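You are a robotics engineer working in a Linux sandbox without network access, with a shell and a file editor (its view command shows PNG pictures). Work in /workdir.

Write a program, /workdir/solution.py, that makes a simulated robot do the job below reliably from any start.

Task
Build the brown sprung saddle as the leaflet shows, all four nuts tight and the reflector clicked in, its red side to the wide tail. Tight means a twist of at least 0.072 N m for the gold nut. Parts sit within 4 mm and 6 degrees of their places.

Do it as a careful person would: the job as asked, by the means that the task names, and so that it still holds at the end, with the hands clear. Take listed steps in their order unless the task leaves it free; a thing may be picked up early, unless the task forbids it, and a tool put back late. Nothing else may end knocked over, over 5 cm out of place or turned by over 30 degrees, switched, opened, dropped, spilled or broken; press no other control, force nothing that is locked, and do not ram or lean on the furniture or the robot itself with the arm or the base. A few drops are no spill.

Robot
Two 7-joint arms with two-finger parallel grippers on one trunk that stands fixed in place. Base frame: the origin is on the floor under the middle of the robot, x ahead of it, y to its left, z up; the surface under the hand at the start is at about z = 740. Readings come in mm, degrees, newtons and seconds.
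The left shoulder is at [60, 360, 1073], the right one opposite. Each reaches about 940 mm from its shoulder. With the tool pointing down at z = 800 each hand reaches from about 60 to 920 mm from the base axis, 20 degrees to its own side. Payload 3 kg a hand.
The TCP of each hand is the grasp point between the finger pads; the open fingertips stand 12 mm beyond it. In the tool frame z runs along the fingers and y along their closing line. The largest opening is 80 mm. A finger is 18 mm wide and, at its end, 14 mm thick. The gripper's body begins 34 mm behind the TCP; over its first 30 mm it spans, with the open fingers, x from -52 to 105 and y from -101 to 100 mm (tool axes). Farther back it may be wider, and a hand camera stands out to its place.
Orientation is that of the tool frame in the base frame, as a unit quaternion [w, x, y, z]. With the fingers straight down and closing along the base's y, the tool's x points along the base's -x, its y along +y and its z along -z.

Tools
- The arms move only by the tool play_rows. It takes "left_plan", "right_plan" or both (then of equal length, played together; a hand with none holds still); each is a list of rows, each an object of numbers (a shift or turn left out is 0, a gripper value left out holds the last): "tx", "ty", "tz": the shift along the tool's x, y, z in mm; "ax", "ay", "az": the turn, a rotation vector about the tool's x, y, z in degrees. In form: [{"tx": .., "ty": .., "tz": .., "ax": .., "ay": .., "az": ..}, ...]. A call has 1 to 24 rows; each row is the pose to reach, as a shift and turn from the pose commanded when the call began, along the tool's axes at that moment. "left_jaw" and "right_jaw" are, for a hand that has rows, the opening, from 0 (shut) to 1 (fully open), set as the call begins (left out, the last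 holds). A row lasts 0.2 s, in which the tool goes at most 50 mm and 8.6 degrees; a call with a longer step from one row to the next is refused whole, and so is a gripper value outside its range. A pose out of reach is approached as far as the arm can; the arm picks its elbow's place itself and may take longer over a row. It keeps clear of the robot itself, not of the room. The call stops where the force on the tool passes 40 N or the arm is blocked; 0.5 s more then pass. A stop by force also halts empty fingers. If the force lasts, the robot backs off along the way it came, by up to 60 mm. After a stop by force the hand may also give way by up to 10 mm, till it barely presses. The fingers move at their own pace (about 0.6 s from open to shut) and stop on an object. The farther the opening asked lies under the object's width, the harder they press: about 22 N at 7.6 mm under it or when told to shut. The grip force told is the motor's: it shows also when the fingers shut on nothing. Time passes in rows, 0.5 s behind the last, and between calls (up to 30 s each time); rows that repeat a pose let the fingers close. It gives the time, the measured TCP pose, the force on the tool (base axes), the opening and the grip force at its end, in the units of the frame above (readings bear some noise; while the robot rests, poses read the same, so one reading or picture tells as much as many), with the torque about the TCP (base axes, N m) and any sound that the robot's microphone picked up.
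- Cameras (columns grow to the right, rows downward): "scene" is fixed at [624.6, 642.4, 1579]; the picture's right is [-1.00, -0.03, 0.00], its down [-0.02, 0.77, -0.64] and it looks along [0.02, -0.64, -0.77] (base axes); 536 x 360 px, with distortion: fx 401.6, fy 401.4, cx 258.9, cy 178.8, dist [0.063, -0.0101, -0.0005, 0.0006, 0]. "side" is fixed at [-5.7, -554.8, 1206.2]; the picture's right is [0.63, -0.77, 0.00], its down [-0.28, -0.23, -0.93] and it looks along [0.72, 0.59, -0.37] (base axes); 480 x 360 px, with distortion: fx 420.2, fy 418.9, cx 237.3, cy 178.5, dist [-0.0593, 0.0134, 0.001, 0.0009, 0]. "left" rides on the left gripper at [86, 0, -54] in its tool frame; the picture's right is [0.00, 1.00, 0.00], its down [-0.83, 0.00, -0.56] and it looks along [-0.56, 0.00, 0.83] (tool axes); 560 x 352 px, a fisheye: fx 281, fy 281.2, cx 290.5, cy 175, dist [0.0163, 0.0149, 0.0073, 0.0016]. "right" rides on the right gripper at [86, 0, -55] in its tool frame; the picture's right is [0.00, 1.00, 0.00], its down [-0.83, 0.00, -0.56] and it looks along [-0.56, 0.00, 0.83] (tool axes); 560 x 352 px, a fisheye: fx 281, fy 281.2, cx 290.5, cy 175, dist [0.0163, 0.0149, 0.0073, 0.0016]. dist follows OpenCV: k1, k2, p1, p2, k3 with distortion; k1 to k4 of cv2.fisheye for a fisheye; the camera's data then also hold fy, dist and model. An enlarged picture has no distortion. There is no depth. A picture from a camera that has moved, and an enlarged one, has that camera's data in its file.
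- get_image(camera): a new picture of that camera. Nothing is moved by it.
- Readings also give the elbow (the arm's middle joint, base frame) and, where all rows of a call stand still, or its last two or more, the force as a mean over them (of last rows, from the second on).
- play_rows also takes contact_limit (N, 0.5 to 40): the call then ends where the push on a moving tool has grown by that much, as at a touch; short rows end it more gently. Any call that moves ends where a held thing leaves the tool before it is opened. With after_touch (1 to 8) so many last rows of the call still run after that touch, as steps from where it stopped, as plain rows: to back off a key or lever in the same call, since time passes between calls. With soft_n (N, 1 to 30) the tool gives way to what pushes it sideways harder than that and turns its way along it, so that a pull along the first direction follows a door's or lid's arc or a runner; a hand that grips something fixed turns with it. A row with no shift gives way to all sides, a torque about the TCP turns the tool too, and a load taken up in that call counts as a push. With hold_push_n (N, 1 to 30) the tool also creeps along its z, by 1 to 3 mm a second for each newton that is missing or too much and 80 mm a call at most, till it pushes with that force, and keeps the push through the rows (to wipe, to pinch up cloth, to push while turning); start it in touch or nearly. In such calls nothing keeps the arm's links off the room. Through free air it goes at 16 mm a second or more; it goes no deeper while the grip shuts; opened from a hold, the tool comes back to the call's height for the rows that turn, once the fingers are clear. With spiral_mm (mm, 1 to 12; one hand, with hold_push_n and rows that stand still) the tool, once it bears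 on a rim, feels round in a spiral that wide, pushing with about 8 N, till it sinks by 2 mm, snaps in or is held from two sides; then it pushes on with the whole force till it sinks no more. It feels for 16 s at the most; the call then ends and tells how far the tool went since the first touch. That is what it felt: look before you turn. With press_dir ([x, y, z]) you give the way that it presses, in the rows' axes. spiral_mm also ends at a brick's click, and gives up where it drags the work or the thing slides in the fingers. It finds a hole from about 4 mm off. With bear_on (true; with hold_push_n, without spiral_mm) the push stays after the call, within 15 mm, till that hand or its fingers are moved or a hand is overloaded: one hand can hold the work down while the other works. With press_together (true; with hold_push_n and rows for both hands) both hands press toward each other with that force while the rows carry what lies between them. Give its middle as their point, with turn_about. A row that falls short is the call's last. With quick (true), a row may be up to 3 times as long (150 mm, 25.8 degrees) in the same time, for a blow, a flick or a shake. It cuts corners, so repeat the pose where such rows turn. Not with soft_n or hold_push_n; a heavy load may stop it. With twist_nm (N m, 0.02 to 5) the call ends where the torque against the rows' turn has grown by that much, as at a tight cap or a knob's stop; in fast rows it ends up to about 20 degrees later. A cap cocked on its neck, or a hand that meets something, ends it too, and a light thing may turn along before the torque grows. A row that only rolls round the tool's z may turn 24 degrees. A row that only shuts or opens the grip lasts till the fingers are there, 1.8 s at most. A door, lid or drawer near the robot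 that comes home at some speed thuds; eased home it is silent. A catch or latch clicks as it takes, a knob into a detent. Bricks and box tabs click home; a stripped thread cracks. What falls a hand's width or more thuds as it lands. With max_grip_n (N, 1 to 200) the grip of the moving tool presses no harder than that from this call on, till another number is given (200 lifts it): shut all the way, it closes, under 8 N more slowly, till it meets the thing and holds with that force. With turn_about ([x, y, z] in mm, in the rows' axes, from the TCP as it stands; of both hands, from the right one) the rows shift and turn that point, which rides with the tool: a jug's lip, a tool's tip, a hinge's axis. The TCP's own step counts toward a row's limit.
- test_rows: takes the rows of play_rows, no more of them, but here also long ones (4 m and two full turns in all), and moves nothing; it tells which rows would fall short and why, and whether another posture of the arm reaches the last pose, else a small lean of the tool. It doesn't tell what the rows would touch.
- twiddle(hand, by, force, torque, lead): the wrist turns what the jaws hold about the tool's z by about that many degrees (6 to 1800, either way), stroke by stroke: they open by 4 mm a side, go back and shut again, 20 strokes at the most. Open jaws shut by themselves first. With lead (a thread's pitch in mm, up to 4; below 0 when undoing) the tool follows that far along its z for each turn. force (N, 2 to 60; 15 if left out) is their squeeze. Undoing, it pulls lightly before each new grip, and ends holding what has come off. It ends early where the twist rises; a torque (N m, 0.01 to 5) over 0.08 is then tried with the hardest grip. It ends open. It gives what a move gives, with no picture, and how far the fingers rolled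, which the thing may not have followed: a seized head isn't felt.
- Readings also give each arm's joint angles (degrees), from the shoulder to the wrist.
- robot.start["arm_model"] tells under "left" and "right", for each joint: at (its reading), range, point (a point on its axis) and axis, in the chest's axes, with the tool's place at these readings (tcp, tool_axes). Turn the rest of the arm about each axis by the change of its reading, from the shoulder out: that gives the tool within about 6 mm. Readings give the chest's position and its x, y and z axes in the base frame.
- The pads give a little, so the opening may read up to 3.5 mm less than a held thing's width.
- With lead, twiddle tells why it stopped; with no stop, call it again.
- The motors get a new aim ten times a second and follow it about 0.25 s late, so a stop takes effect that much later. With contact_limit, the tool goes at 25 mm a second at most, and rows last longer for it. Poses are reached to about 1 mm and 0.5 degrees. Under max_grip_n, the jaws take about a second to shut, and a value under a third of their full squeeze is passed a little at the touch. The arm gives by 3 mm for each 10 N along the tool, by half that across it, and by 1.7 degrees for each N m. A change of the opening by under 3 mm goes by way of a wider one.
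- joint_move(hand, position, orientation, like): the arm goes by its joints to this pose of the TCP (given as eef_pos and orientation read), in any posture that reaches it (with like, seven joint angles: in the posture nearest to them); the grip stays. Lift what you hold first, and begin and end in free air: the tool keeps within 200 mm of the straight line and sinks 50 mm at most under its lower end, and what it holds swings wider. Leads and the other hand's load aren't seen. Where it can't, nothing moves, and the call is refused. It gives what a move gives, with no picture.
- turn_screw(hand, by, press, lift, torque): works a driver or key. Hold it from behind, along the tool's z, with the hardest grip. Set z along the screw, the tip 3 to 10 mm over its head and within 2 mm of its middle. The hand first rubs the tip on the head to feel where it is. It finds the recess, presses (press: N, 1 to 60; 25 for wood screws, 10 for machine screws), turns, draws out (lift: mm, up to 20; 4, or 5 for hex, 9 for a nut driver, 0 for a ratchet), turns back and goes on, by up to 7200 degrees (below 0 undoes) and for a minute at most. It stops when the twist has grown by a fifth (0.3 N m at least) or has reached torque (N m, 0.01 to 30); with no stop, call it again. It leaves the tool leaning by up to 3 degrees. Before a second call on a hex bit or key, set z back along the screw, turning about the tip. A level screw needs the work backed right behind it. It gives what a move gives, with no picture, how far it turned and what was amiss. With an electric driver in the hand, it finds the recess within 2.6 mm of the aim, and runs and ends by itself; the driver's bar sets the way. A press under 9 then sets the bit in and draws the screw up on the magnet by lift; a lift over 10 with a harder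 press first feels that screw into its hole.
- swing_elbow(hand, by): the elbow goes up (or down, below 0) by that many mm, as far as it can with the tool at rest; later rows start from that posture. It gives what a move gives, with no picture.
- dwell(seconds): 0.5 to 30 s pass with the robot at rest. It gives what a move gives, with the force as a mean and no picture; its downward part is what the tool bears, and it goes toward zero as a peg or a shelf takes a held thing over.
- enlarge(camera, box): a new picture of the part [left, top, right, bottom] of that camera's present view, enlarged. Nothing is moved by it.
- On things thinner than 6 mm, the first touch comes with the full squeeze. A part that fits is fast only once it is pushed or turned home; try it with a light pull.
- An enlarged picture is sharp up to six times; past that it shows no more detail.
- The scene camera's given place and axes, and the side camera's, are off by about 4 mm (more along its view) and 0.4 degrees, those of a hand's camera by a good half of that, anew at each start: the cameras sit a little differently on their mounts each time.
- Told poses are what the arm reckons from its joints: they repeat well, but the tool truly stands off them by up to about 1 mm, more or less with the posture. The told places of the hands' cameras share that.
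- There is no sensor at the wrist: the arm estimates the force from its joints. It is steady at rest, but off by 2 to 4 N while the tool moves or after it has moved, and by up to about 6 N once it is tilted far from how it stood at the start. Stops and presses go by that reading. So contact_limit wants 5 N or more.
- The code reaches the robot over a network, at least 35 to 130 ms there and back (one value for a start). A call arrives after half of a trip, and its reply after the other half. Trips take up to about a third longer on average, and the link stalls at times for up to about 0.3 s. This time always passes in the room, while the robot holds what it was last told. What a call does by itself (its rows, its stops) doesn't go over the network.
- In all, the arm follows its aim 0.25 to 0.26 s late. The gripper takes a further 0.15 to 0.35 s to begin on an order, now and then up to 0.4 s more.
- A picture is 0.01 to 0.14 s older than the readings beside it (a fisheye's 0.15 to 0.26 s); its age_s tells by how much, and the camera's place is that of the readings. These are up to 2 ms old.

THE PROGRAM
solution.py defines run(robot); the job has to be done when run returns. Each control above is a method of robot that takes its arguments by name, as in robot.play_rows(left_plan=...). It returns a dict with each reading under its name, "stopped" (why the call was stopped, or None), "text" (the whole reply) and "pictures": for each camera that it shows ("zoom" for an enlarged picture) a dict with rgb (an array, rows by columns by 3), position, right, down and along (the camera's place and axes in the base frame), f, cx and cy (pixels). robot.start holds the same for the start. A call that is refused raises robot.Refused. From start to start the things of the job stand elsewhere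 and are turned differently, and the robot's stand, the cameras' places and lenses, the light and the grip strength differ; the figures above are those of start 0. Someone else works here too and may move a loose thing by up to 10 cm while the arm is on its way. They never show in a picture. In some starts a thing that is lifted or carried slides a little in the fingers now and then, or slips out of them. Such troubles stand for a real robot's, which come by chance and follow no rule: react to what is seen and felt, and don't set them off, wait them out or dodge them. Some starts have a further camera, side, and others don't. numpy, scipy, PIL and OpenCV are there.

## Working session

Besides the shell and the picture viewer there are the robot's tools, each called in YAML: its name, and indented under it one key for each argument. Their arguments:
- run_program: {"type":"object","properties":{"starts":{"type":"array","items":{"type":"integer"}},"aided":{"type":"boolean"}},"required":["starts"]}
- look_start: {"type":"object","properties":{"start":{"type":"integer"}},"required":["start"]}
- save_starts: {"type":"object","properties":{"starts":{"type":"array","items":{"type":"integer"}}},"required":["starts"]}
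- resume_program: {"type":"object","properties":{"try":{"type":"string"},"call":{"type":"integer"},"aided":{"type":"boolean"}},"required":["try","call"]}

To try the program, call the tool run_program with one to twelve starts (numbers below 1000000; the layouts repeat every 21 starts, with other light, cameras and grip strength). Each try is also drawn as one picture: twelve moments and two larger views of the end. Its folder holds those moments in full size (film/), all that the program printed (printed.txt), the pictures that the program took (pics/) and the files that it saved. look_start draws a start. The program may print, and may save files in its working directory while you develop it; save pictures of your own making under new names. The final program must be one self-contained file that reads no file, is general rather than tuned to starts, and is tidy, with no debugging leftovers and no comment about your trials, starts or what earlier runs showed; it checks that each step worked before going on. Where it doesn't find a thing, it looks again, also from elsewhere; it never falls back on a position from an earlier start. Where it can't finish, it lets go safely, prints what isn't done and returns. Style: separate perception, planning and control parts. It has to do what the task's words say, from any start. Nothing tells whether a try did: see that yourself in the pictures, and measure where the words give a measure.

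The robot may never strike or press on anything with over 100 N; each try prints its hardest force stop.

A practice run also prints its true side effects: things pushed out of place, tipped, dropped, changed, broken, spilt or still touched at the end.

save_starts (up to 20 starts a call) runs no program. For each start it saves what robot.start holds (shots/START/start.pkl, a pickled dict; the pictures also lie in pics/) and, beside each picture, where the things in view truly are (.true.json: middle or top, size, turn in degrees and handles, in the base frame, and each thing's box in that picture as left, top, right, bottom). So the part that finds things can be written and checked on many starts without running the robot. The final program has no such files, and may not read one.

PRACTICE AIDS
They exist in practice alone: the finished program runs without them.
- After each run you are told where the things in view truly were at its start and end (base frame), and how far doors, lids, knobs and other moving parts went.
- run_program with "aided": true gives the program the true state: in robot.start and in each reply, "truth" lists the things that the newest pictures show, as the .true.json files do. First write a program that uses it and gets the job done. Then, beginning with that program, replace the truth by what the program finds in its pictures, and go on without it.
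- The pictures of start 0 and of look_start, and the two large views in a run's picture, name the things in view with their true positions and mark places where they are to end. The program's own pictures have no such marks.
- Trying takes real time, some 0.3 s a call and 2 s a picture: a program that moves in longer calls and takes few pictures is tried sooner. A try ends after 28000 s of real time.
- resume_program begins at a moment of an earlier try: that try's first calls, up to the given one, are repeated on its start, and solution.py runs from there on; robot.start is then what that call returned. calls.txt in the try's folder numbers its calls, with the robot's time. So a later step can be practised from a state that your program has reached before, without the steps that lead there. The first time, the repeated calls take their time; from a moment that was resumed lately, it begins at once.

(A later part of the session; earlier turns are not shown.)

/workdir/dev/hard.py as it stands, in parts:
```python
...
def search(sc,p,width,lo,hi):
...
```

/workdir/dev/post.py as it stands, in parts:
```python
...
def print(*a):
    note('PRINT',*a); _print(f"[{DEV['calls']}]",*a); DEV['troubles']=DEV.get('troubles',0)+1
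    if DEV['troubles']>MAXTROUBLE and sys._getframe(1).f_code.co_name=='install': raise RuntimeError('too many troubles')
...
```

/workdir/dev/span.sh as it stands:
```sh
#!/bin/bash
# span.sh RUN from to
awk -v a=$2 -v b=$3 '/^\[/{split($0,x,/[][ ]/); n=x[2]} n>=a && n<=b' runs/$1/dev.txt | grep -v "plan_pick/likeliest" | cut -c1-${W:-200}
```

run_program:
  starts: [64,65,66,70,71,72,73,74,80,83,84,99]

```text
start 64: the program ran to its end; ended at 2024 s after 926 calls; force stops 0; side effects: none; picture: runs/032_start64/film.png
truly, at the start (base frame, mm): wide coil spring middle [501.0, 110.0, 775.0], turned -124.0 degrees; large spring cap middle [600.0, 85.0, 764.0], turned -90.0 degrees; wide coil spring middle [528.0, 240.0, 775.0], turned -173.0 degrees; large spring cap middle [586.0, 246.0, 758.0], turned -178.0 degrees; slim coil spring middle [577.0, -413.0, 775.0], turned 37.0 degrees; small spring cap middle [473.0, -392.0, 753.0], turned 57.0 degrees; slim coil spring middle [652.0, -445.0, 775.0], turned -134.0 degrees; small spring cap middle [717.0, -437.0, 758.0], turned 111.0 degrees; rail frame middle [715.0, 145.0, 770.0], turned -90.0 degrees; gold nut middle [650.0, -290.0, 768.0], turned -90.0 degrees; gold nut middle [650.0, -345.0, 768.0], turned -73.0 degrees; gold nut middle [702.0, -290.0, 768.0], turned -56.0 degrees; gold nut middle [702.0, -345.0, 768.0], turned -39.0 degrees; tail reflector middle [843.0, -394.0, 745.0], turned -103.0 degrees; brown saddle middle [640.0, -100.0, 825.0], turned -90.0 degrees; saddle work board middle [640.0, -100.0, 777.0], turned -90.0 degrees
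truly, at the end (base frame, mm): wide coil spring middle [576.0, -152.0, 853.0], turned -127.0 degrees; large spring cap middle [577.0, -152.0, 877.0], turned -91.0 degrees; wide coil spring middle [581.0, -43.0, 853.0], turned -170.0 degrees; large spring cap middle [580.0, -43.0, 877.0], turned 179.0 degrees; slim coil spring middle [697.0, -69.0, 853.0], turned 32.0 degrees; small spring cap middle [695.0, -134.0, 877.0], turned 44.0 degrees; slim coil spring middle [695.0, -134.0, 853.0], turned -162.0 degrees; small spring cap middle [697.0, -69.0, 877.0], turned 108.0 degrees; rail frame middle [636.0, -100.0, 892.0], turned -92.0 degrees; gold nut middle [698.0, -69.0, 893.0], turned -61.0 degrees; gold nut middle [581.0, -43.0, 893.0], turned -44.0 degrees; gold nut middle [577.0, -153.0, 893.0], turned -115.0 degrees; gold nut middle [695.0, -135.0, 893.0], turned -30.0 degrees; tail reflector middle [531.0, -96.0, 850.0], turned -92.0 degrees
[54] wide spring: it has slipped out of the fingers
[186] small cap: the fingers met something on their way down
[872] reflector: it has slipped out of the fingers
[926] The saddle is built.
calls 926 time 2024.4

start 65: the program ran to its end; ended at 1766 s after 916 calls; force stops 0; side effects: none; picture: runs/032_start65/film.png
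truly, at the start (base frame, mm): wide coil spring middle [643.0, 246.0, 775.0], turned -105.0 degrees; large spring cap middle [655.0, 116.0, 761.0], turned 80.0 degrees; wide coil spring middle [563.0, 296.0, 775.0], turned -111.0 degrees; large spring cap middle [506.0, -35.0, 746.0], turned -2.0 degrees; slim coil spring middle [666.0, -354.0, 775.0], turned -89.0 degrees; small spring cap middle [821.0, -287.0, 763.0], turned -179.0 degrees; slim coil spring middle [603.0, -398.0, 775.0], turned -28.0 degrees; small spring cap middle [518.0, -260.0, 749.0], turned 46.0 degrees; rail frame middle [765.0, 195.0, 770.0], turned -90.0 degrees; gold nut middle [700.0, -240.0, 768.0], turned -90.0 degrees; gold nut middle [700.0, -295.0, 768.0], turned -73.0 degrees; gold nut middle [752.0, -240.0, 768.0], turned -56.0 degrees; gold nut middle [752.0, -295.0, 768.0], turned -39.0 degrees; tail reflector middle [888.0, 31.0, 760.0], turned 93.0 degrees; brown saddle middle [690.0, -50.0, 825.0], turned -90.0 degrees; saddle work board middle [690.0, -50.0, 777.0], turned -90.0 degrees
truly, at the end (base frame, mm): wide coil spring middle [632.0, 3.0, 853.0], turned -106.0 degrees; large spring cap middle [632.0, 3.0, 877.0], turned 81.0 degrees; wide coil spring middle [630.0, -106.0, 853.0], turned -112.0 degrees; large spring cap middle [630.0, -106.0, 877.0], turned -2.0 degrees; slim coil spring middle [749.0, -20.0, 853.0], turned -85.0 degrees; small spring cap middle [748.0, -86.0, 877.0], turned -155.0 degrees; slim coil spring middle [748.0, -86.0, 853.0], turned -60.0 degrees; small spring cap middle [749.0, -20.0, 877.0], turned 43.0 degrees; rail frame middle [689.0, -52.0, 892.0], turned -91.0 degrees; gold nut middle [750.0, -20.0, 893.0], turned -64.0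 degrees; gold nut middle [749.0, -86.0, 893.0], turned -122.0 degrees; gold nut middle [630.0, -107.0, 893.0], turned -121.0 degrees; gold nut middle [632.0, 3.0, 893.0], turned 13.0 degrees; tail reflector middle [583.0, -51.0, 850.0], turned -91.0 degrees
[916] The saddle is built.
calls 916 time 1766.2

start 66: the program ran to its end; ended at 1665 s after 808 calls; force stops 0; side effects: none; picture: runs/032_start66/film.png
truly, at the start (base frame, mm): wide coil spring middle [596.0, 111.0, 775.0], turned 96.0 degrees; large spring cap middle [566.0, 276.0, 758.0], turned 77.0 degrees; wide coil spring middle [508.0, 180.0, 763.0], turned -161.0 degrees; large spring cap middle [650.0, 260.0, 758.0], turned -74.0 degrees; slim coil spring middle [567.0, -283.0, 775.0], turned 2.0 degrees; small spring cap middle [649.0, -218.0, 760.0], turned -103.0 degrees; slim coil spring middle [545.0, -337.0, 775.0], turned 149.0 degrees; small spring cap middle [808.0, -238.0, 762.0], turned -62.0 degrees; rail frame middle [765.0, 195.0, 770.0], turned -90.0 degrees; gold nut middle [700.0, -240.0, 768.0], turned -90.0 degrees; gold nut middle [700.0, -295.0, 768.0], turned -73.0 degrees; gold nut middle [752.0, -240.0, 768.0], turned -56.0 degrees; gold nut middle [752.0, -295.0, 768.0], turned -39.0 degrees; tail reflector middle [757.0, -377.0, 772.0], turned 131.0 degrees; brown saddle middle [690.0, -50.0, 825.0], turned -90.0 degrees; saddle work board middle [690.0, -50.0, 777.0], turned -90.0 degrees
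truly, at the end (base frame, mm): wide coil spring middle [635.0, 7.0, 853.0], turned 98.0 degrees; large spring cap middle [635.0, 7.0, 877.0], turned 74.0 degrees; wide coil spring middle [630.0, -102.0, 853.0], turned -163.0 degrees; large spring cap middle [630.0, -103.0, 877.0], turned -77.0 degrees; slim coil spring middle [751.0, -21.0, 853.0], turned 30.0 degrees; small spring cap middle [749.0, -86.0, 877.0], turned -106.0 degrees; slim coil spring middle [749.0, -86.0, 853.0], turned 140.0 degrees; small spring cap middle [752.0, -20.0, 877.0], turned -70.0 degrees; rail frame middle [690.0, -51.0, 892.0], turned -92.0 degrees; gold nut middle [635.0, 7.0, 893.0], turned -76.0 degrees; gold nut middle [749.0, -86.0, 893.0], turned -122.0 degrees; gold nut middle [752.0, -20.0, 893.0], turned -99.0 degrees; gold nut middle [631.0, -103.0, 893.0], turned -71.0 degrees; tail reflector middle [585.0, -46.0, 850.0], turned -93.0 degrees
[69] slim spring: it is not to be seen where it was
[808] The saddle is built.
calls 808 time 1664.8

start 70: the program ran to its end; ended at 1724 s after 863 calls; force stops 0; side effects: none; picture: runs/032_start70/film.png
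truly, at the start (base frame, mm): wide coil spring middle [602.0, 98.0, 775.0], turned 76.0 degrees; large spring cap middle [663.0, 224.0, 758.0], turned 110.0 degrees; wide coil spring middle [593.0, 247.0, 775.0], turned -27.0 degrees; large spring cap middle [672.0, 75.0, 758.0], turned -108.0 degrees; slim coil spring middle [557.0, -347.0, 763.0], turned -161.0 degrees; small spring cap middle [661.0, -364.0, 758.0], turned 89.0 degrees; slim coil spring middle [849.0, -394.0, 775.0], turned -29.0 degrees; small spring cap middle [674.0, -439.0, 758.0], turned -77.0 degrees; rail frame middle [815.0, 145.0, 770.0], turned -90.0 degrees; gold nut middle [750.0, -290.0, 768.0], turned -90.0 degrees; gold nut middle [750.0, -345.0, 768.0], turned -73.0 degrees; gold nut middle [802.0, -290.0, 768.0], turned -56.0 degrees; gold nut middle [802.0, -345.0, 768.0], turned -39.0 degrees; tail reflector middle [746.0, -407.0, 772.0], turned -166.0 degrees; brown saddle middle [740.0, -100.0, 825.0], turned -90.0 degrees; saddle work board middle [740.0, -100.0, 777.0], turned -90.0 degrees
truly, at the end (base frame, mm): wide coil spring middle [679.0, -151.0, 853.0], turned 72.0 degrees; large spring cap middle [686.0, -41.0, 877.0], turned 105.0 degrees; wide coil spring middle [685.0, -41.0, 853.0], turned -26.0 degrees; large spring cap middle [679.0, -151.0, 877.0], turned -54.0 degrees; slim coil spring middle [797.0, -136.0, 853.0], turned -160.0 degrees; small spring cap middle [802.0, -70.0, 877.0], turned 87.0 degrees; slim coil spring middle [801.0, -70.0, 853.0], turned -32.0 degrees; small spring cap middle [798.0, -137.0, 877.0], turned -80.0 degrees; rail frame middle [740.0, -100.0, 892.0], turned -93.0 degrees; gold nut middle [679.0, -152.0, 893.0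], turned 151.0 degrees; gold nut middle [798.0, -136.0, 893.0], turned -33.0 degrees; gold nut middle [802.0, -70.0, 893.0], turned 12.0 degrees; gold nut middle [686.0, -42.0, 893.0], turned 48.0 degrees; tail reflector middle [635.0, -94.0, 850.0], turned -93.0 degrees
[863] The saddle is built.
calls 863 time 1723.6

start 71: the program ran to its end; ended at 1770 s after 828 calls; force stops 1, the hardest at 40 N; side effects: none; picture: runs/032_start71/film.png
truly, at the start (base frame, mm): wide coil spring middle [457.0, 18.0, 763.0], turned 73.0 degrees; large spring cap middle [600.0, 85.0, 764.0], turned -90.0 degrees; wide coil spring middle [554.0, 163.0, 775.0], turned -176.0 degrees; large spring cap middle [497.0, 228.0, 758.0], turned -88.0 degrees; slim coil spring middle [462.0, -322.0, 763.0], turned -121.0 degrees; small spring cap middle [812.0, -123.0, 749.0], turned -11.0 degrees; slim coil spring middle [729.0, -439.0, 775.0], turned 75.0 degrees; small spring cap middle [636.0, -412.0, 758.0], turned 169.0 degrees; rail frame middle [715.0, 145.0, 770.0], turned -90.0 degrees; gold nut middle [650.0, -290.0, 768.0], turned -90.0 degrees; gold nut middle [650.0, -345.0, 768.0], turned -73.0 degrees; gold nut middle [702.0, -290.0, 768.0], turned -56.0 degrees; gold nut middle [702.0, -345.0, 768.0], turned -39.0 degrees; tail reflector middle [793.0, -315.0, 772.0], turned -94.0 degrees; brown saddle middle [640.0, -100.0, 825.0], turned -90.0 degrees; saddle work board middle [640.0, -100.0, 777.0], turned -90.0 degrees
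truly, at the end (base frame, mm): wide coil spring middle [580.0, -153.0, 853.0], turned 71.0 degrees; large spring cap middle [583.0, -44.0, 877.0], turned -91.0 degrees; wide coil spring middle [583.0, -44.0, 853.0], turned -180.0 degrees; large spring cap middle [580.0, -154.0, 877.0], turned -79.0 degrees; slim coil spring middle [698.0, -135.0, 853.0], turned -93.0 degrees; small spring cap middle [698.0, -135.0, 877.0], turned -35.0 degrees; slim coil spring middle [700.0, -69.0, 853.0], turned 71.0 degrees; small spring cap middle [700.0, -70.0, 877.0], turned 177.0 degrees; rail frame middle [639.0, -101.0, 892.0], turned -91.0 degrees; gold nut middle [580.0, -154.0, 893.0], turned -69.0 degrees; gold nut middle [699.0, -136.0, 893.0], turned -12.0 degrees; gold nut middle [701.0, -70.0, 893.0], turned -74.0 degrees; gold nut middle [583.0, -44.0, 893.0], turned 16.0 degrees; tail reflector middle [534.0, -98.0, 850.0], turned -91.0 degrees
[139] large cap: it has slipped out of the fingers
[828] The saddle is built.
calls 828 time 1770.2

start 72: the program ran to its end; ended at 1714 s after 866 calls; force stops 0; side effects: none; picture: runs/032_start72/film.png
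truly, at the start (base frame, mm): wide coil spring middle [544.0, 280.0, 775.0], turned 44.0 degrees; large spring cap middle [634.0, 276.0, 758.0], turned -131.0 degrees; wide coil spring middle [571.0, 137.0, 775.0], turned 42.0 degrees; large spring cap middle [650.0, 110.0, 758.0], turned -18.0 degrees; slim coil spring middle [618.0, -379.0, 775.0], turned 18.0 degrees; small spring cap middle [828.0, -244.0, 762.0], turned 59.0 degrees; slim coil spring middle [676.0, -360.0, 775.0], turned 12.0 degrees; small spring cap middle [827.0, -345.0, 758.0], turned 34.0 degrees; rail frame middle [765.0, 195.0, 770.0], turned -90.0 degrees; gold nut middle [700.0, -240.0, 768.0], turned -90.0 degrees; gold nut middle [700.0, -295.0, 768.0], turned -73.0 degrees; gold nut middle [752.0, -240.0, 768.0], turned -56.0 degrees; gold nut middle [752.0, -295.0, 768.0], turned -39.0 degrees; tail reflector middle [558.0, -365.0, 772.0], turned -116.0 degrees; brown saddle middle [690.0, -50.0, 825.0], turned -90.0 degrees; saddle work board middle [690.0, -50.0, 777.0], turned -90.0 degrees
truly, at the end (base frame, mm): wide coil spring middle [632.0, -103.0, 853.0], turned 42.0 degrees; large spring cap middle [635.0, 6.0, 877.0], turned -125.0 degrees; wide coil spring middle [634.0, 5.0, 853.0], turned 37.0 degrees; large spring cap middle [632.0, -103.0, 877.0], turned -55.0 degrees; slim coil spring middle [751.0, -19.0, 853.0], turned 13.0 degrees; small spring cap middle [749.0, -84.0, 877.0], turned 53.0 degrees; slim coil spring middle [749.0, -84.0, 853.0], turned 39.0 degrees; small spring cap middle [751.0, -19.0, 877.0], turned 28.0 degrees; rail frame middle [690.0, -50.0, 892.0], turned -91.0 degrees; gold nut middle [752.0, -19.0, 893.0], turned -150.0 degrees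; gold nut middle [634.0, 6.0, 893.0], turned -1.0 degrees; gold nut middle [631.0, -104.0, 893.0], turned -113.0 degrees; gold nut middle [750.0, -85.0, 893.0], turned -122.0 degrees; tail reflector middle [585.0, -47.0, 850.0], turned -92.0 degrees
[866] The saddle is built.
calls 866 time 1713.8

start 73: the program ran to its end; ended at 1873 s after 881 calls; force stops 0; side effects: none; picture: runs/032_start73/film.png
truly, at the start (base frame, mm): wide coil spring middle [602.0, 167.0, 775.0], turned -10.0 degrees; large spring cap middle [874.0, 87.0, 746.0], turned -85.0 degrees; wide coil spring middle [503.0, 168.0, 768.0], turned 121.0 degrees; large spring cap middle [514.0, 321.0, 749.0], turned -85.0 degrees; slim coil spring middle [630.0, -208.0, 775.0], turned -40.0 degrees; small spring cap middle [634.0, -346.0, 758.0], turned 152.0 degrees; slim coil spring middle [513.0, -248.0, 763.0], turned -164.0 degrees; small spring cap middle [862.0, -303.0, 749.0], turned 169.0 degrees; rail frame middle [765.0, 245.0, 770.0], turned -90.0 degrees; gold nut middle [700.0, -190.0, 768.0], turned -90.0 degrees; gold nut middle [700.0, -245.0, 768.0], turned -73.0 degrees; gold nut middle [752.0, -190.0, 768.0], turned -56.0 degrees; gold nut middle [752.0, -245.0, 768.0], turned -39.0 degrees; tail reflector middle [696.0, -340.0, 772.0], turned -141.0 degrees; brown saddle middle [690.0, 0.0, 825.0], turned -90.0 degrees; saddle work board middle [690.0, 0.0, 777.0], turned -90.0 degrees
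truly, at the end (base frame, mm): wide coil spring middle [627.0, -50.0, 853.0], turned -5.0 degrees; large spring cap middle [634.0, 59.0, 877.0], turned -87.0 degrees; wide coil spring middle [634.0, 59.0, 853.0], turned 116.0 degrees; large spring cap middle [627.0, -50.0, 877.0], turned -85.0 degrees; slim coil spring middle [746.0, -37.0, 853.0], turned -26.0 degrees; small spring cap middle [750.0, 29.0, 877.0], turned 146.0 degrees; slim coil spring middle [750.0, 29.0, 853.0], turned -167.0 degrees; small spring cap middle [745.0, -37.0, 877.0], turned 145.0 degrees; rail frame middle [687.0, 0.0, 892.0], turned -94.0 degrees; gold nut middle [746.0, -37.0, 893.0], turned -72.0 degrees; gold nut middle [635.0, 59.0, 893.0], turned -43.0 degrees; gold nut middle [626.0, -51.0, 893.0], turned -77.0 degrees; gold nut middle [751.0, 28.0, 893.0], turned -19.0 degrees; tail reflector middle [583.0, 8.0, 850.0], turned -95.0 degrees
[881] The saddle is built.
calls 881 time 1873.1

start 74: the program ran to its end; ended at 1813 s after 829 calls; force stops 0; side effects: none; picture: runs/032_start74/film.png
truly, at the start (base frame, mm): wide coil spring middle [642.0, 351.0, 775.0], turned 83.0 degrees; large spring cap middle [675.0, 220.0, 758.0], turned 175.0 degrees; wide coil spring middle [608.0, 280.0, 775.0], turned -144.0 degrees; large spring cap middle [557.0, 163.0, 746.0], turned -137.0 degrees; slim coil spring middle [559.0, -34.0, 763.0], turned 14.0 degrees; small spring cap middle [568.0, 87.0, 749.0], turned 90.0 degrees; slim coil spring middle [765.0, -298.0, 775.0], turned -8.0 degrees; small spring cap middle [658.0, -321.0, 758.0], turned 88.0 degrees; rail frame middle [815.0, 245.0, 770.0], turned -90.0 degrees; gold nut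 middle [750.0, -190.0, 768.0], turned -90.0 degrees; gold nut middle [750.0, -245.0, 768.0], turned -73.0 degrees; gold nut middle [802.0, -190.0, 768.0], turned -56.0 degrees; gold nut middle [802.0, -245.0, 768.0], turned -39.0 degrees; tail reflector middle [872.0, -170.0, 772.0], turned 83.0 degrees; brown saddle middle [740.0, 0.0, 825.0], turned -90.0 degrees; saddle work board middle [740.0, 0.0, 777.0], turned -90.0 degrees
truly, at the end (base frame, mm): wide coil spring middle [691.0, 63.0, 853.0], turned 78.0 degrees; large spring cap middle [691.0, 64.0, 877.0], turned 169.0 degrees; wide coil spring middle [679.0, -45.0, 853.0], turned -151.0 degrees; large spring cap middle [679.0, -45.0, 877.0], turned -144.0 degrees; slim coil spring middle [798.0, -37.0, 853.0], turned 7.0 degrees; small spring cap middle [798.0, -38.0, 877.0], turned 97.0 degrees; slim coil spring middle [805.0, 28.0, 853.0], turned 36.0 degrees; small spring cap middle [805.0, 27.0, 877.0], turned 101.0 degrees; rail frame middle [742.0, 2.0, 892.0], turned -96.0 degrees; gold nut middle [806.0, 28.0, 893.0], turned 176.0 degrees; gold nut middle [679.0, -46.0, 893.0], turned -114.0 degrees; gold nut middle [799.0, -38.0, 893.0], turned 119.0 degrees; gold nut middle [691.0, 63.0, 893.0], turned 4.0 degrees; tail reflector middle [637.0, 14.0, 850.0], turned -96.0 degrees
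[829] The saddle is built.
calls 829 time 1812.5

start 80: the program ran to its end; ended at 1713 s after 848 calls; force stops 0; side effects: none; picture: runs/032_start80/film.png
truly, at the start (base frame, mm): wide coil spring middle [577.0, 129.0, 775.0], turned 124.0 degrees; large spring cap middle [646.0, 137.0, 760.0], turned -176.0 degrees; wide coil spring middle [594.0, 235.0, 775.0], turned -141.0 degrees; large spring cap middle [503.0, 53.0, 746.0], turned -84.0 degrees; slim coil spring middle [893.0, -392.0, 757.0], turned 92.0 degrees; small spring cap middle [515.0, -359.0, 748.0], turned 23.0 degrees; slim coil spring middle [605.0, -253.0, 775.0], turned -36.0 degrees; small spring cap middle [510.0, -201.0, 746.0], turned -106.0 degrees; rail frame middle [765.0, 145.0, 770.0], turned -90.0 degrees; gold nut middle [700.0, -290.0, 768.0], turned -90.0 degrees; gold nut middle [700.0, -345.0, 768.0], turned -73.0 degrees; gold nut middle [752.0, -290.0, 768.0], turned -56.0 degrees; gold nut middle [752.0, -345.0, 768.0], turned -39.0 degrees; tail reflector middle [866.0, -309.0, 760.0], turned -76.0 degrees; brown saddle middle [690.0, -100.0, 825.0], turned -90.0 degrees; saddle work board middle [690.0, -100.0, 777.0], turned -90.0 degrees
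truly, at the end (base frame, mm): wide coil spring middle [631.0, -44.0, 853.0], turned 121.0 degrees; large spring cap middle [627.0, -154.0, 877.0], turned 173.0 degrees; wide coil spring middle [627.0, -153.0, 853.0], turned -142.0 degrees; large spring cap middle [632.0, -44.0, 877.0], turned -86.0 degrees; slim coil spring middle [745.0, -137.0, 853.0], turned 37.0 degrees; small spring cap middle [745.0, -137.0, 877.0], turned 18.0 degrees; slim coil spring middle [748.0, -72.0, 853.0], turned -36.0 degrees; small spring cap middle [749.0, -72.0, 877.0], turned -109.0 degrees; rail frame middle [685.0, -101.0, 892.0], turned -93.0 degrees; gold nut middle [749.0, -72.0, 893.0], turned -159.0 degrees; gold nut middle [632.0, -45.0, 893.0], turned -3.0 degrees; gold nut middle [627.0, -155.0, 893.0], turned -123.0 degrees; gold nut middle [746.0, -138.0, 893.0], turned -136.0 degrees; tail reflector middle [581.0, -98.0, 850.0], turned -92.0 degrees
[848] The saddle is built.
calls 848 time 1712.8

start 83: the program ran to its end; ended at 1700 s after 877 calls; force stops 0; side effects: none; picture: runs/032_start83/film.png
truly, at the start (base frame, mm): wide coil spring middle [609.0, 90.0, 775.0], turned -70.0 degrees; large spring cap middle [512.0, 100.0, 749.0], turned -3.0 degrees; wide coil spring middle [563.0, 197.0, 775.0], turned -171.0 degrees; large spring cap middle [650.0, 160.0, 764.0], turned -90.0 degrees; slim coil spring middle [509.0, -252.0, 763.0], turned 161.0 degrees; small spring cap middle [518.0, -342.0, 749.0], turned -137.0 degrees; slim coil spring middle [622.0, -424.0, 775.0], turned 82.0 degrees; small spring cap middle [782.0, -416.0, 758.0], turned 90.0 degrees; rail frame middle [765.0, 145.0, 770.0], turned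 -90.0 degrees; gold nut middle [700.0, -290.0, 768.0], turned -90.0 degrees; gold nut middle [700.0, -345.0, 768.0], turned -73.0 degrees; gold nut middle [752.0, -290.0, 768.0], turned -56.0 degrees; gold nut middle [752.0, -345.0, 768.0], turned -39.0 degrees; tail reflector middle [872.0, -364.0, 763.0], turned 1.0 degrees; brown saddle middle [690.0, -100.0, 825.0], turned -90.0 degrees; saddle work board middle [690.0, -100.0, 777.0], turned -90.0 degrees
truly, at the end (base frame, mm): wide coil spring middle [636.0, -40.0, 853.0], turned -71.0 degrees; large spring cap middle [627.0, -149.0, 877.0], turned -14.0 degrees; wide coil spring middle [627.0, -149.0, 853.0], turned -170.0 degrees; large spring cap middle [636.0, -40.0, 877.0], turned -94.0 degrees; slim coil spring middle [746.0, -137.0, 853.0], turned 130.0 degrees; small spring cap middle [752.0, -72.0, 877.0], turned -138.0 degrees; slim coil spring middle [752.0, -72.0, 853.0], turned 78.0 degrees; small spring cap middle [747.0, -137.0, 877.0], turned 85.0 degrees; rail frame middle [689.0, -99.0, 892.0], turned -95.0 degrees; gold nut middle [627.0, -150.0, 893.0], turned -119.0 degrees; gold nut middle [747.0, -137.0, 893.0], turned -34.0 degrees; gold nut middle [752.0, -72.0, 893.0], turned -106.0 degrees; gold nut middle [636.0, -40.0, 893.0], turned -7.0 degrees; tail reflector middle [584.0, -91.0, 850.0], turned -95.0 degrees
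[29] wide spring: it is not to be seen where it was
[849] reflector: the right arm could not get to its place
[852] reflector: the right arm could not get to its place
[877] The saddle is built.
calls 877 time 1699.7

start 84: the program ran to its end; ended at 1894 s after 898 calls; force stops 0; side effects: none; picture: runs/032_start84/film.png
truly, at the start (base frame, mm): wide coil spring middle [593.0, 236.0, 775.0], turned -177.0 degrees; large spring cap middle [641.0, 167.0, 761.0], turned -73.0 degrees; wide coil spring middle [557.0, 320.0, 775.0], turned -168.0 degrees; large spring cap middle [625.0, 298.0, 758.0], turned 167.0 degrees; slim coil spring middle [633.0, -316.0, 775.0], turned 6.0 degrees; small spring cap middle [862.0, -226.0, 749.0], turned -54.0 degrees; slim coil spring middle [629.0, -222.0, 775.0], turned 28.0 degrees; small spring cap middle [551.0, -338.0, 758.0], turned 81.0 degrees; rail frame middle [765.0, 245.0, 770.0], turned -90.0 degrees; gold nut middle [700.0, -190.0, 768.0], turned -90.0 degrees; gold nut middle [700.0, -245.0, 768.0], turned -73.0 degrees; gold nut middle [752.0, -190.0, 768.0], turned -56.0 degrees; gold nut middle [752.0, -245.0, 768.0], turned -39.0 degrees; tail reflector middle [808.0, -170.0, 772.0], turned -119.0 degrees; brown saddle middle [690.0, 0.0, 825.0], turned -90.0 degrees; saddle work board middle [690.0, 0.0, 777.0], turned -90.0 degrees
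truly, at the end (base frame, mm): wide coil spring middle [631.0, 53.0, 853.0], turned -179.0 degrees; large spring cap middle [630.0, -55.0, 877.0], turned -78.0 degrees; wide coil spring middle [630.0, -55.0, 853.0], turned -172.0 degrees; large spring cap middle [632.0, 54.0, 877.0], turned 167.0 degrees; slim coil spring middle [748.0, 30.0, 853.0], turned 4.0 degrees; small spring cap middle [748.0, -36.0, 877.0], turned -73.0 degrees; slim coil spring middle [748.0, -36.0, 853.0], turned 37.0 degrees; small spring cap middle [749.0, 30.0, 877.0], turned 79.0 degrees; rail frame middle [688.0, -2.0, 892.0], turned -91.0 degrees; gold nut middle [632.0, 54.0, 893.0], turned -76.0 degrees; gold nut middle [630.0, -56.0, 893.0], turned -111.0 degrees; gold nut middle [748.0, -36.0, 893.0], turned -66.0 degrees; gold nut middle [750.0, 30.0, 893.0], turned -96.0 degrees; tail reflector middle [583.0, 0.0, 850.0], turned -91.0 degrees
[898] The saddle is built.
calls 898 time 1894.1

start 99: the program ran to its end; ended at 1776 s after 870 calls; force stops 0; side effects: none; picture: runs/032_start99/film.png
truly, at the start (base frame, mm): wide coil spring middle [544.0, 173.0, 775.0], turned 85.0 degrees; large spring cap middle [519.0, 337.0, 752.0], turned -120.0 degrees; wide coil spring middle [615.0, 328.0, 775.0], turned -43.0 degrees; large spring cap middle [639.0, 212.0, 758.0], turned -47.0 degrees; slim coil spring middle [867.0, -102.0, 763.0], turned 83.0 degrees; small spring cap middle [814.0, -190.0, 762.0], turned 178.0 degrees; slim coil spring middle [894.0, -281.0, 757.0], turned -83.0 degrees; small spring cap middle [566.0, -216.0, 758.0], turned 87.0 degrees; rail frame middle [765.0, 245.0, 770.0], turned -90.0 degrees; gold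 nut middle [700.0, -190.0, 768.0], turned -90.0 degrees; gold nut middle [700.0, -245.0, 768.0], turned -73.0 degrees; gold nut middle [752.0, -190.0, 768.0], turned -56.0 degrees; gold nut middle [752.0, -245.0, 768.0], turned -39.0 degrees; tail reflector middle [618.0, -333.0, 772.0], turned -112.0 degrees; brown saddle middle [690.0, 0.0, 825.0], turned -90.0 degrees; saddle work board middle [690.0, 0.0, 777.0], turned -90.0 degrees
truly, at the end (base frame, mm): wide coil spring middle [636.0, 59.0, 853.0], turned 74.0 degrees; large spring cap middle [627.0, -49.0, 877.0], turned -152.0 degrees; wide coil spring middle [628.0, -50.0, 853.0], turned -48.0 degrees; large spring cap middle [637.0, 60.0, 877.0], turned -52.0 degrees; slim coil spring middle [752.0, 27.0, 853.0], turned 79.0 degrees; small spring cap middle [746.0, -38.0, 877.0], turned 177.0 degrees; slim coil spring middle [746.0, -38.0, 853.0], turned 179.0 degrees; small spring cap middle [752.0, 27.0, 877.0], turned 87.0 degrees; rail frame middle [689.0, 0.0, 892.0], turned -95.0 degrees; gold nut middle [752.0, 27.0, 893.0], turned -155.0 degrees; gold nut middle [627.0, -50.0, 893.0], turned -75.0 degrees; gold nut middle [747.0, -38.0, 893.0], turned -3.0 degrees; gold nut middle [637.0, 60.0, 893.0], turned 11.0 degrees; tail reflector middle [584.0, 9.0, 850.0], turned -95.0 degrees
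[55] wide spring: it has slipped out of the fingers
[870] The saddle is built.
calls 870 time 1776.3
```

```bash
cd /workdir && cat > dev/tight3.py <<'E'
import sys,re,glob
for f in sorted(glob.glob(f'runs/{sys.argv[1]}_*/dev.txt')):
    out=[];cur=None;w0=0;G=0;tq=False;z=0
    for l in open(f):
        if '=========' in l:
            if cur: out.append(' '.join(cur))
            cur=[] if ' nut ' in l else None
        m=re.search(r'jaws (\S+) grip (\S+)',l)
        if m: w0=float(m[1]); G=m[2]; tq=False
        if 'torque grew' in l: tq=True
        m=re.search(r'screw 24 step (\S+) got (\S+) T (\S+) .* w (\S+) off',l)
        if m and cur is not None: cur.append(f'{m[2]}{"!" if tq else ""}({float(m[4])-w0:+.1f})')
    print(f.split('/')[1][9:],'G',G,':',' | '.join(out))
E
python3 dev/tight3.py 032; grep -n -i "crack\|thud" runs/032_*/dev.txt | cut -c1-200 | head -20; echo; grep -n -B8 -A6 "force" runs/032_start71/dev.txt | grep -v "^--" | cut -c1-230 | grep -n -B8 -A6 "40\b.*N\|passed" | head -50
```

```text
64 G 27.3 : 24(+0.0) 10!(+0.2) | 24!(+0.2) | 24(+0.0) 24(+0.0) 7!(+0.4) | 24(+0.0) 24(+0.2) 24(+0.4) 5!(+0.2)
65 G 40.9 : 23!(+0.0) | 24(+0.0) 24(+0.0) 24(+0.0) 9!(+0.0) | 24(+0.0) 9!(+0.0) | 24(+0.0) 24(+0.0) 24(+0.5) 6!(+0.2)
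66 G 29.6 : 3!(+0.0) | 24(+0.3) 24(+1.6) | 24(+0.0) 3!(+0.0) | 24(+0.0) 24(+0.0) 18!(+0.2)
70 G 43.3 : 13!(+0.0) | 24(+0.0) 21!(+0.0) | 24(+0.0) 24(+0.0) 18!(+0.0) | 24(+0.0) 24(+0.0) 24(+0.0) 16!(+0.0)
71 G 24.3 : 24(+0.3) 24(+1.5) | 24(+1.5) | 24(+0.0) 24(+1.2) | 24(+0.0) 24(+1.7)
72 G 40.3 : 9!(+0.3) | 24(+0.0) 24(+0.3) 12!(+0.3) | 24(+0.0) 24(+0.3) 6!(+0.3) | 24(+0.0) 12!(+0.3)
73 G 30.2 : 24(+0.0) 24(+1.2) | 24(+1.6) | 24(+0.0) 24(+1.6) | 24(+0.0) 24(+1.2)
74 G 44.4 : 10!(+0.0) | 24(+0.0) 11!(+0.0) | 24(+0.0) 4!(+0.0) | 24(+0.0) 3!(+0.0)
80 G 34.5 : 9!(+0.3) | 24(+0.0) 24(+0.1) 18!(+0.6) | 24(+0.0) 24(+0.2) 8!(+0.1) | 24(+0.0) 11!(+0.0)
83 G 43.9 : 23!(+0.4) | 24(+0.0) 21!(+0.0) | 24(+0.0) 24(+0.0) 3!(+0.0) | 24(+0.0) 24(+0.0) 5!(+0.0)
84 G 24.9 : 24(+0.0) 24(+1.9) | 24(+0.0) 24(+0.3) 24(+1.5) | 24(+0.0) 24(+0.0) 24(+1.1) | 24(+0.0) 24(+1.1)
99 G 33.5 : 3!(+0.0) | 24(+0.0) 24(+0.0) 24(+0.2) 6!(+0.2) | 24(+0.0) 3!(+0.2) | 24(+0.0) 8!(+0.0)
runs/032_start64/dev.txt:64:[54 163s]     reply ['heard: thud', 'stopped in row 10 (right hand): the held thing left the tool; the commanded pose is now the measured one']  {}
runs/032_start71/dev.txt:146:[139 390s]     reply ['heard: thud', 'stopped in row 14 (left hand): the held thing left the tool; the commanded pose is now the measured one']  {}

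3-188-[185 504s] #119 fit_part/settled 0s large cap [ 816.  -121.8  747.4] tilt 22 sup 0.22 moved [ 4.8  0.5 -0.5]
4-189-[185 504s] #120 polished/<genexpr> 2s small cap [ 811.3 -122.2  747.8] tilt 20 sup 0.70 moved [-0.   0.  -0.1]
5-190-[185 504s] #121 polished/<genexpr> 2s large cap [ 815.  -119.5  746.8] tilt 10 sup 0.28 moved [-1.1  2.3 -0.6]
6-191-[185 504s] #122 plan_pick/choose 0s [ 811.3 -122.2  747.8] NONE
7-192-[185 504s] #123 plan_drag/drag 5s right lean 39 turn -33 str 700 open 80.0 hooked True slopes [17.6 34. ] by [ 22.5 -39.    0. ] cost 10.3
8-193-[189 532s]    ease True short [-0.  -0.1 -0.2] F [0.1, 0.6, 0.0] w 79.4
9-194:[190 533s]     reply ["stopped in row 2 (right hand): the force on the tool changed by as much as was asked; the commanded pose now lies on the row's line, as far along as t"]  {'contact_limit': 7}
10-195-[190 533s]    ease False short [ 0.4 -0.2  8.2] F [0.2, -0.4, 0.0] w 79.4
11:196:[191 535s]     reply ['stopped in row 5 (right hand): the force on the tool passed its limit at 40 N (the readings are from after the stop); the commanded pose is now the me']  {'contact_limit': 25}
12-197-[192 536s] #124 plan_pick/likeliest 0s [ 815.4 -129.9  747.8] NONE
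13-198-[197 547s] #125 fit_part/refit 0s small cap [ 810.4 -124.   747.6] tilt 24 sup 0.58 moved [-5.   5.9 -0.2]
14-199-[197 547s] #126 spot_parts/inspect 37s 
15-200-        small cap [ 810.3 -123.8  747.4] tilt 24 sup 0.58
16-201-        reflector [ 687.4 -205.3  767.6] tilt 46 sup 0.44
17-202-[197 547s] #127 fit_part/settled 0s large cap [ 813.2 -126.5  745.3] tilt 41 sup 0.22 moved [ 2.8 -2.7 -2.1]
```

```bash
cd /workdir && dev/span.sh 032_start83 836 877 | cut -c1-260 | head -70
```

```text
[840 1625s] #252 fit_part/refit 0s reflector [ 872.1 -364.7  763.7] tilt 37 sup 0.38 moved [-0.9 -1.3 -0.9]
[840 1625s] #253 spot_parts/inspect 3s 
        reflector [ 872.3 -365.3  763.9] tilt 37 sup 0.55
[840 1625s] #254 polished/<genexpr> 1s reflector [ 872.3 -365.3  763.9] tilt 37 sup 0.55 moved [0. 0. 0.]
[840 1625s] #255 plan_pick/choose 3s [ 872.3 -365.3  763.9] cost 14.1 right lean 15 turn 181 str 689 griplean 52 skew 0 spare True
[842 1636s] #256 fit_part/pick_up 0s reflector [ 872.6 -365.   763.8] tilt 37 sup 0.63 moved [ 0.4  0.3 -0. ]
[844 1640s]    ease True short [ 0.2  0.4 -0.4] F [0.8, -1.4, 0.6] w 23.9
[845 1641s]    jaws 10.3 grip 43.7 F [0.5, -1.5, 0.0] off [0.1 0.4 0. ]
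[847 1647s]     reply ['the right forearm leant on something, up to 46 N', 'hardest press of base, trunk or arm so far: 46 N', 'stopped in row 19 (right hand): the arm was blocked (forearm on somethin
[848 1648s]     reply ['the right forearm leant on something, up to 44 N', 'hardest press of base, trunk or arm so far: 46 N', 'stopped in row 2 (right hand): the arm was blocked (forearm on something
[849 1650s]     reply ['the right forearm leant on something, up to 47 N', 'hardest press of base, trunk or arm so far: 46 N', 'stopped in row 2 (right hand): the arm was blocked (forearm on something
[849 1650s] PRINT reflector: the right arm could not get to its place
[850 1651s]     reply ['the right forearm leant on something, up to 45 N', 'hardest press of base, trunk or arm so far: 46 N', 'stopped in row 2 (right hand): the arm was blocked (forearm on something
[851 1652s]     reply ['the right forearm leant on something, up to 48 N', 'hardest press of base, trunk or arm so far: 48 N'] None {}
[852 1653s]     reply ['the right forearm leant on something, up to 48 N', 'hardest press of base, trunk or arm so far: 48 N', 'stopped in row 2 (right hand): the arm was blocked (forearm on something
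[852 1653s] PRINT reflector: the right arm could not get to its place
[853 1654s]     reply ['the right forearm leant on something, up to 39 N', 'hardest press of base, trunk or arm so far: 48 N', 'stopped in row 2 (right hand): the arm was blocked (forearm on something
[854 1655s]     reply ['the right forearm leant on something, up to 44 N', 'hardest press of base, trunk or arm so far: 48 N'] None {}
[855 1656s]     reply ['the right forearm leant on something, up to 77 N', 'hardest press of base, trunk or arm so far: 48 N', 'stopped in row 3 (right hand): the arm was blocked (forearm on something
[855 1656s]    ease False short [ 6.7 -2.4 27.5] F [0.6, -3.2, 0.5] w 10.3
[856 1657s]     reply ['the right forearm leant on something, up to 47 N', 'hardest press of base, trunk or arm so far: 48 N', 'stopped in row 4 (right hand): the arm was blocked (forearm on something
[856 1657s]    ease False short [ 7.9 -2.2 27.4] F [1.2, -2.8, 0.8] w 10.3
[857 1659s]     reply ['the right forearm leant on something, up to 12 N', 'hardest press of base, trunk or arm so far: 48 N'] None {'right_jaw': 0.26625}
[858 1660s]     reply ['the right forearm leant on something, up to 10 N', 'hardest press of base, trunk or arm so far: 48 N'] None {}
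[859 1665s]     reply ['hardest press of base, trunk or arm so far: 48 N'] None {'right_jaw': 1.0}
[861 1667s]     reply ['hardest press of base, trunk or arm so far: 48 N'] None {'right_jaw': 1.0}
[862 1667s] #259 fit_part/refit 0s reflector [ 801.5 -398.8  797.3] tilt 3 sup 0.05 moved [3.3 0.4 1.5]
[862 1667s] #260 spot_parts/inspect 4s 
        reflector [ 799.1 -398.9  771.9] tilt 1 sup 0.52
        reflector [ 810.2 -323.7  792.8] tilt 97 sup 0.43
[862 1667s] #261 polished/<genexpr> 1s reflector [ 799.1 -398.9  771.9] tilt 1 sup 0.52 moved [0. 0. 0.]
[862 1667s] #262 plan_pick/choose 0s [ 799.1 -398.9  771.9] cost 7.3 right lean 9 turn 0 str 620 griplean 10 skew 0 spare False
[863 1674s]     reply ['hardest press of base, trunk or arm so far: 48 N'] None {'right_jaw': 1.0}
[864 1674s] #263 fit_part/pick_up 0s reflector [ 798.8 -399.1  771.9] tilt 0 sup 0.59 moved [-0.3 -0.1  0. ]
[865 1675s]     reply ['hardest press of base, trunk or arm so far: 48 N'] None {'right_jaw': 0.845}
[866 1678s]     reply ['hardest press of base, trunk or arm so far: 48 N'] None {'contact_limit': 12}
[866 1678s]    ease True short [ 0.5  0.2 -0.2] F [-0.2, -2.9, 0.9] w 68.0
[867 1679s]     reply ['hardest press of base, trunk or arm so far: 48 N'] None {'right_jaw': 0.0}
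[867 1679s]    jaws 55.1 grip 43.9 F [0.2, -2.8, -0.2] off [ 0.  -0.2 -0.7]
[868 1681s]     reply ['hardest press of base, trunk or arm so far: 48 N'] None {}
[869 1685s]     reply ['hardest press of base, trunk or arm so far: 48 N'] None {}
[871 1687s]     reply ['hardest press of base, trunk or arm so far: 48 N'] None {}
[872 1687s] #264 fit_held/line_up 2s moved [-0.1 -0.  -0.3] axis [-0.3  1.3  0.1] reflector [586.4 -66.8 874.4] tilt 1 sup 0.73
[872 1687s] #265 fit_saddle/line_up 2s moved [-0.9  0.4  0.1] -0.1 sup 0.71 n 234
[873 1691s]     reply ['hardest press of base, trunk or arm so far: 48 N'] None {}
[874 1694s]     reply ['heard: snap', 'hardest press of base, trunk or arm so far: 48 N', "stopped in row 7 (right hand): the force on the tool changed by as much as was asked; the commanded pose now 
[874 1694s]    ease False short [0.5 0.1 8.7] F [2.3, -3.3, 1.1] w 55.1
[875 1695s]     reply ['hardest press of base, trunk or arm so far: 48 N'] None {'right_jaw': 0.8262499999999999}
[876 1696s]     reply ['hardest press of base, trunk or arm so far: 48 N'] None {}
[877 1700s]     reply ['hardest press of base, trunk or arm so far: 48 N'] None {'right_jaw': 1.0}
[877 1700s] PRINT The saddle is built.
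```

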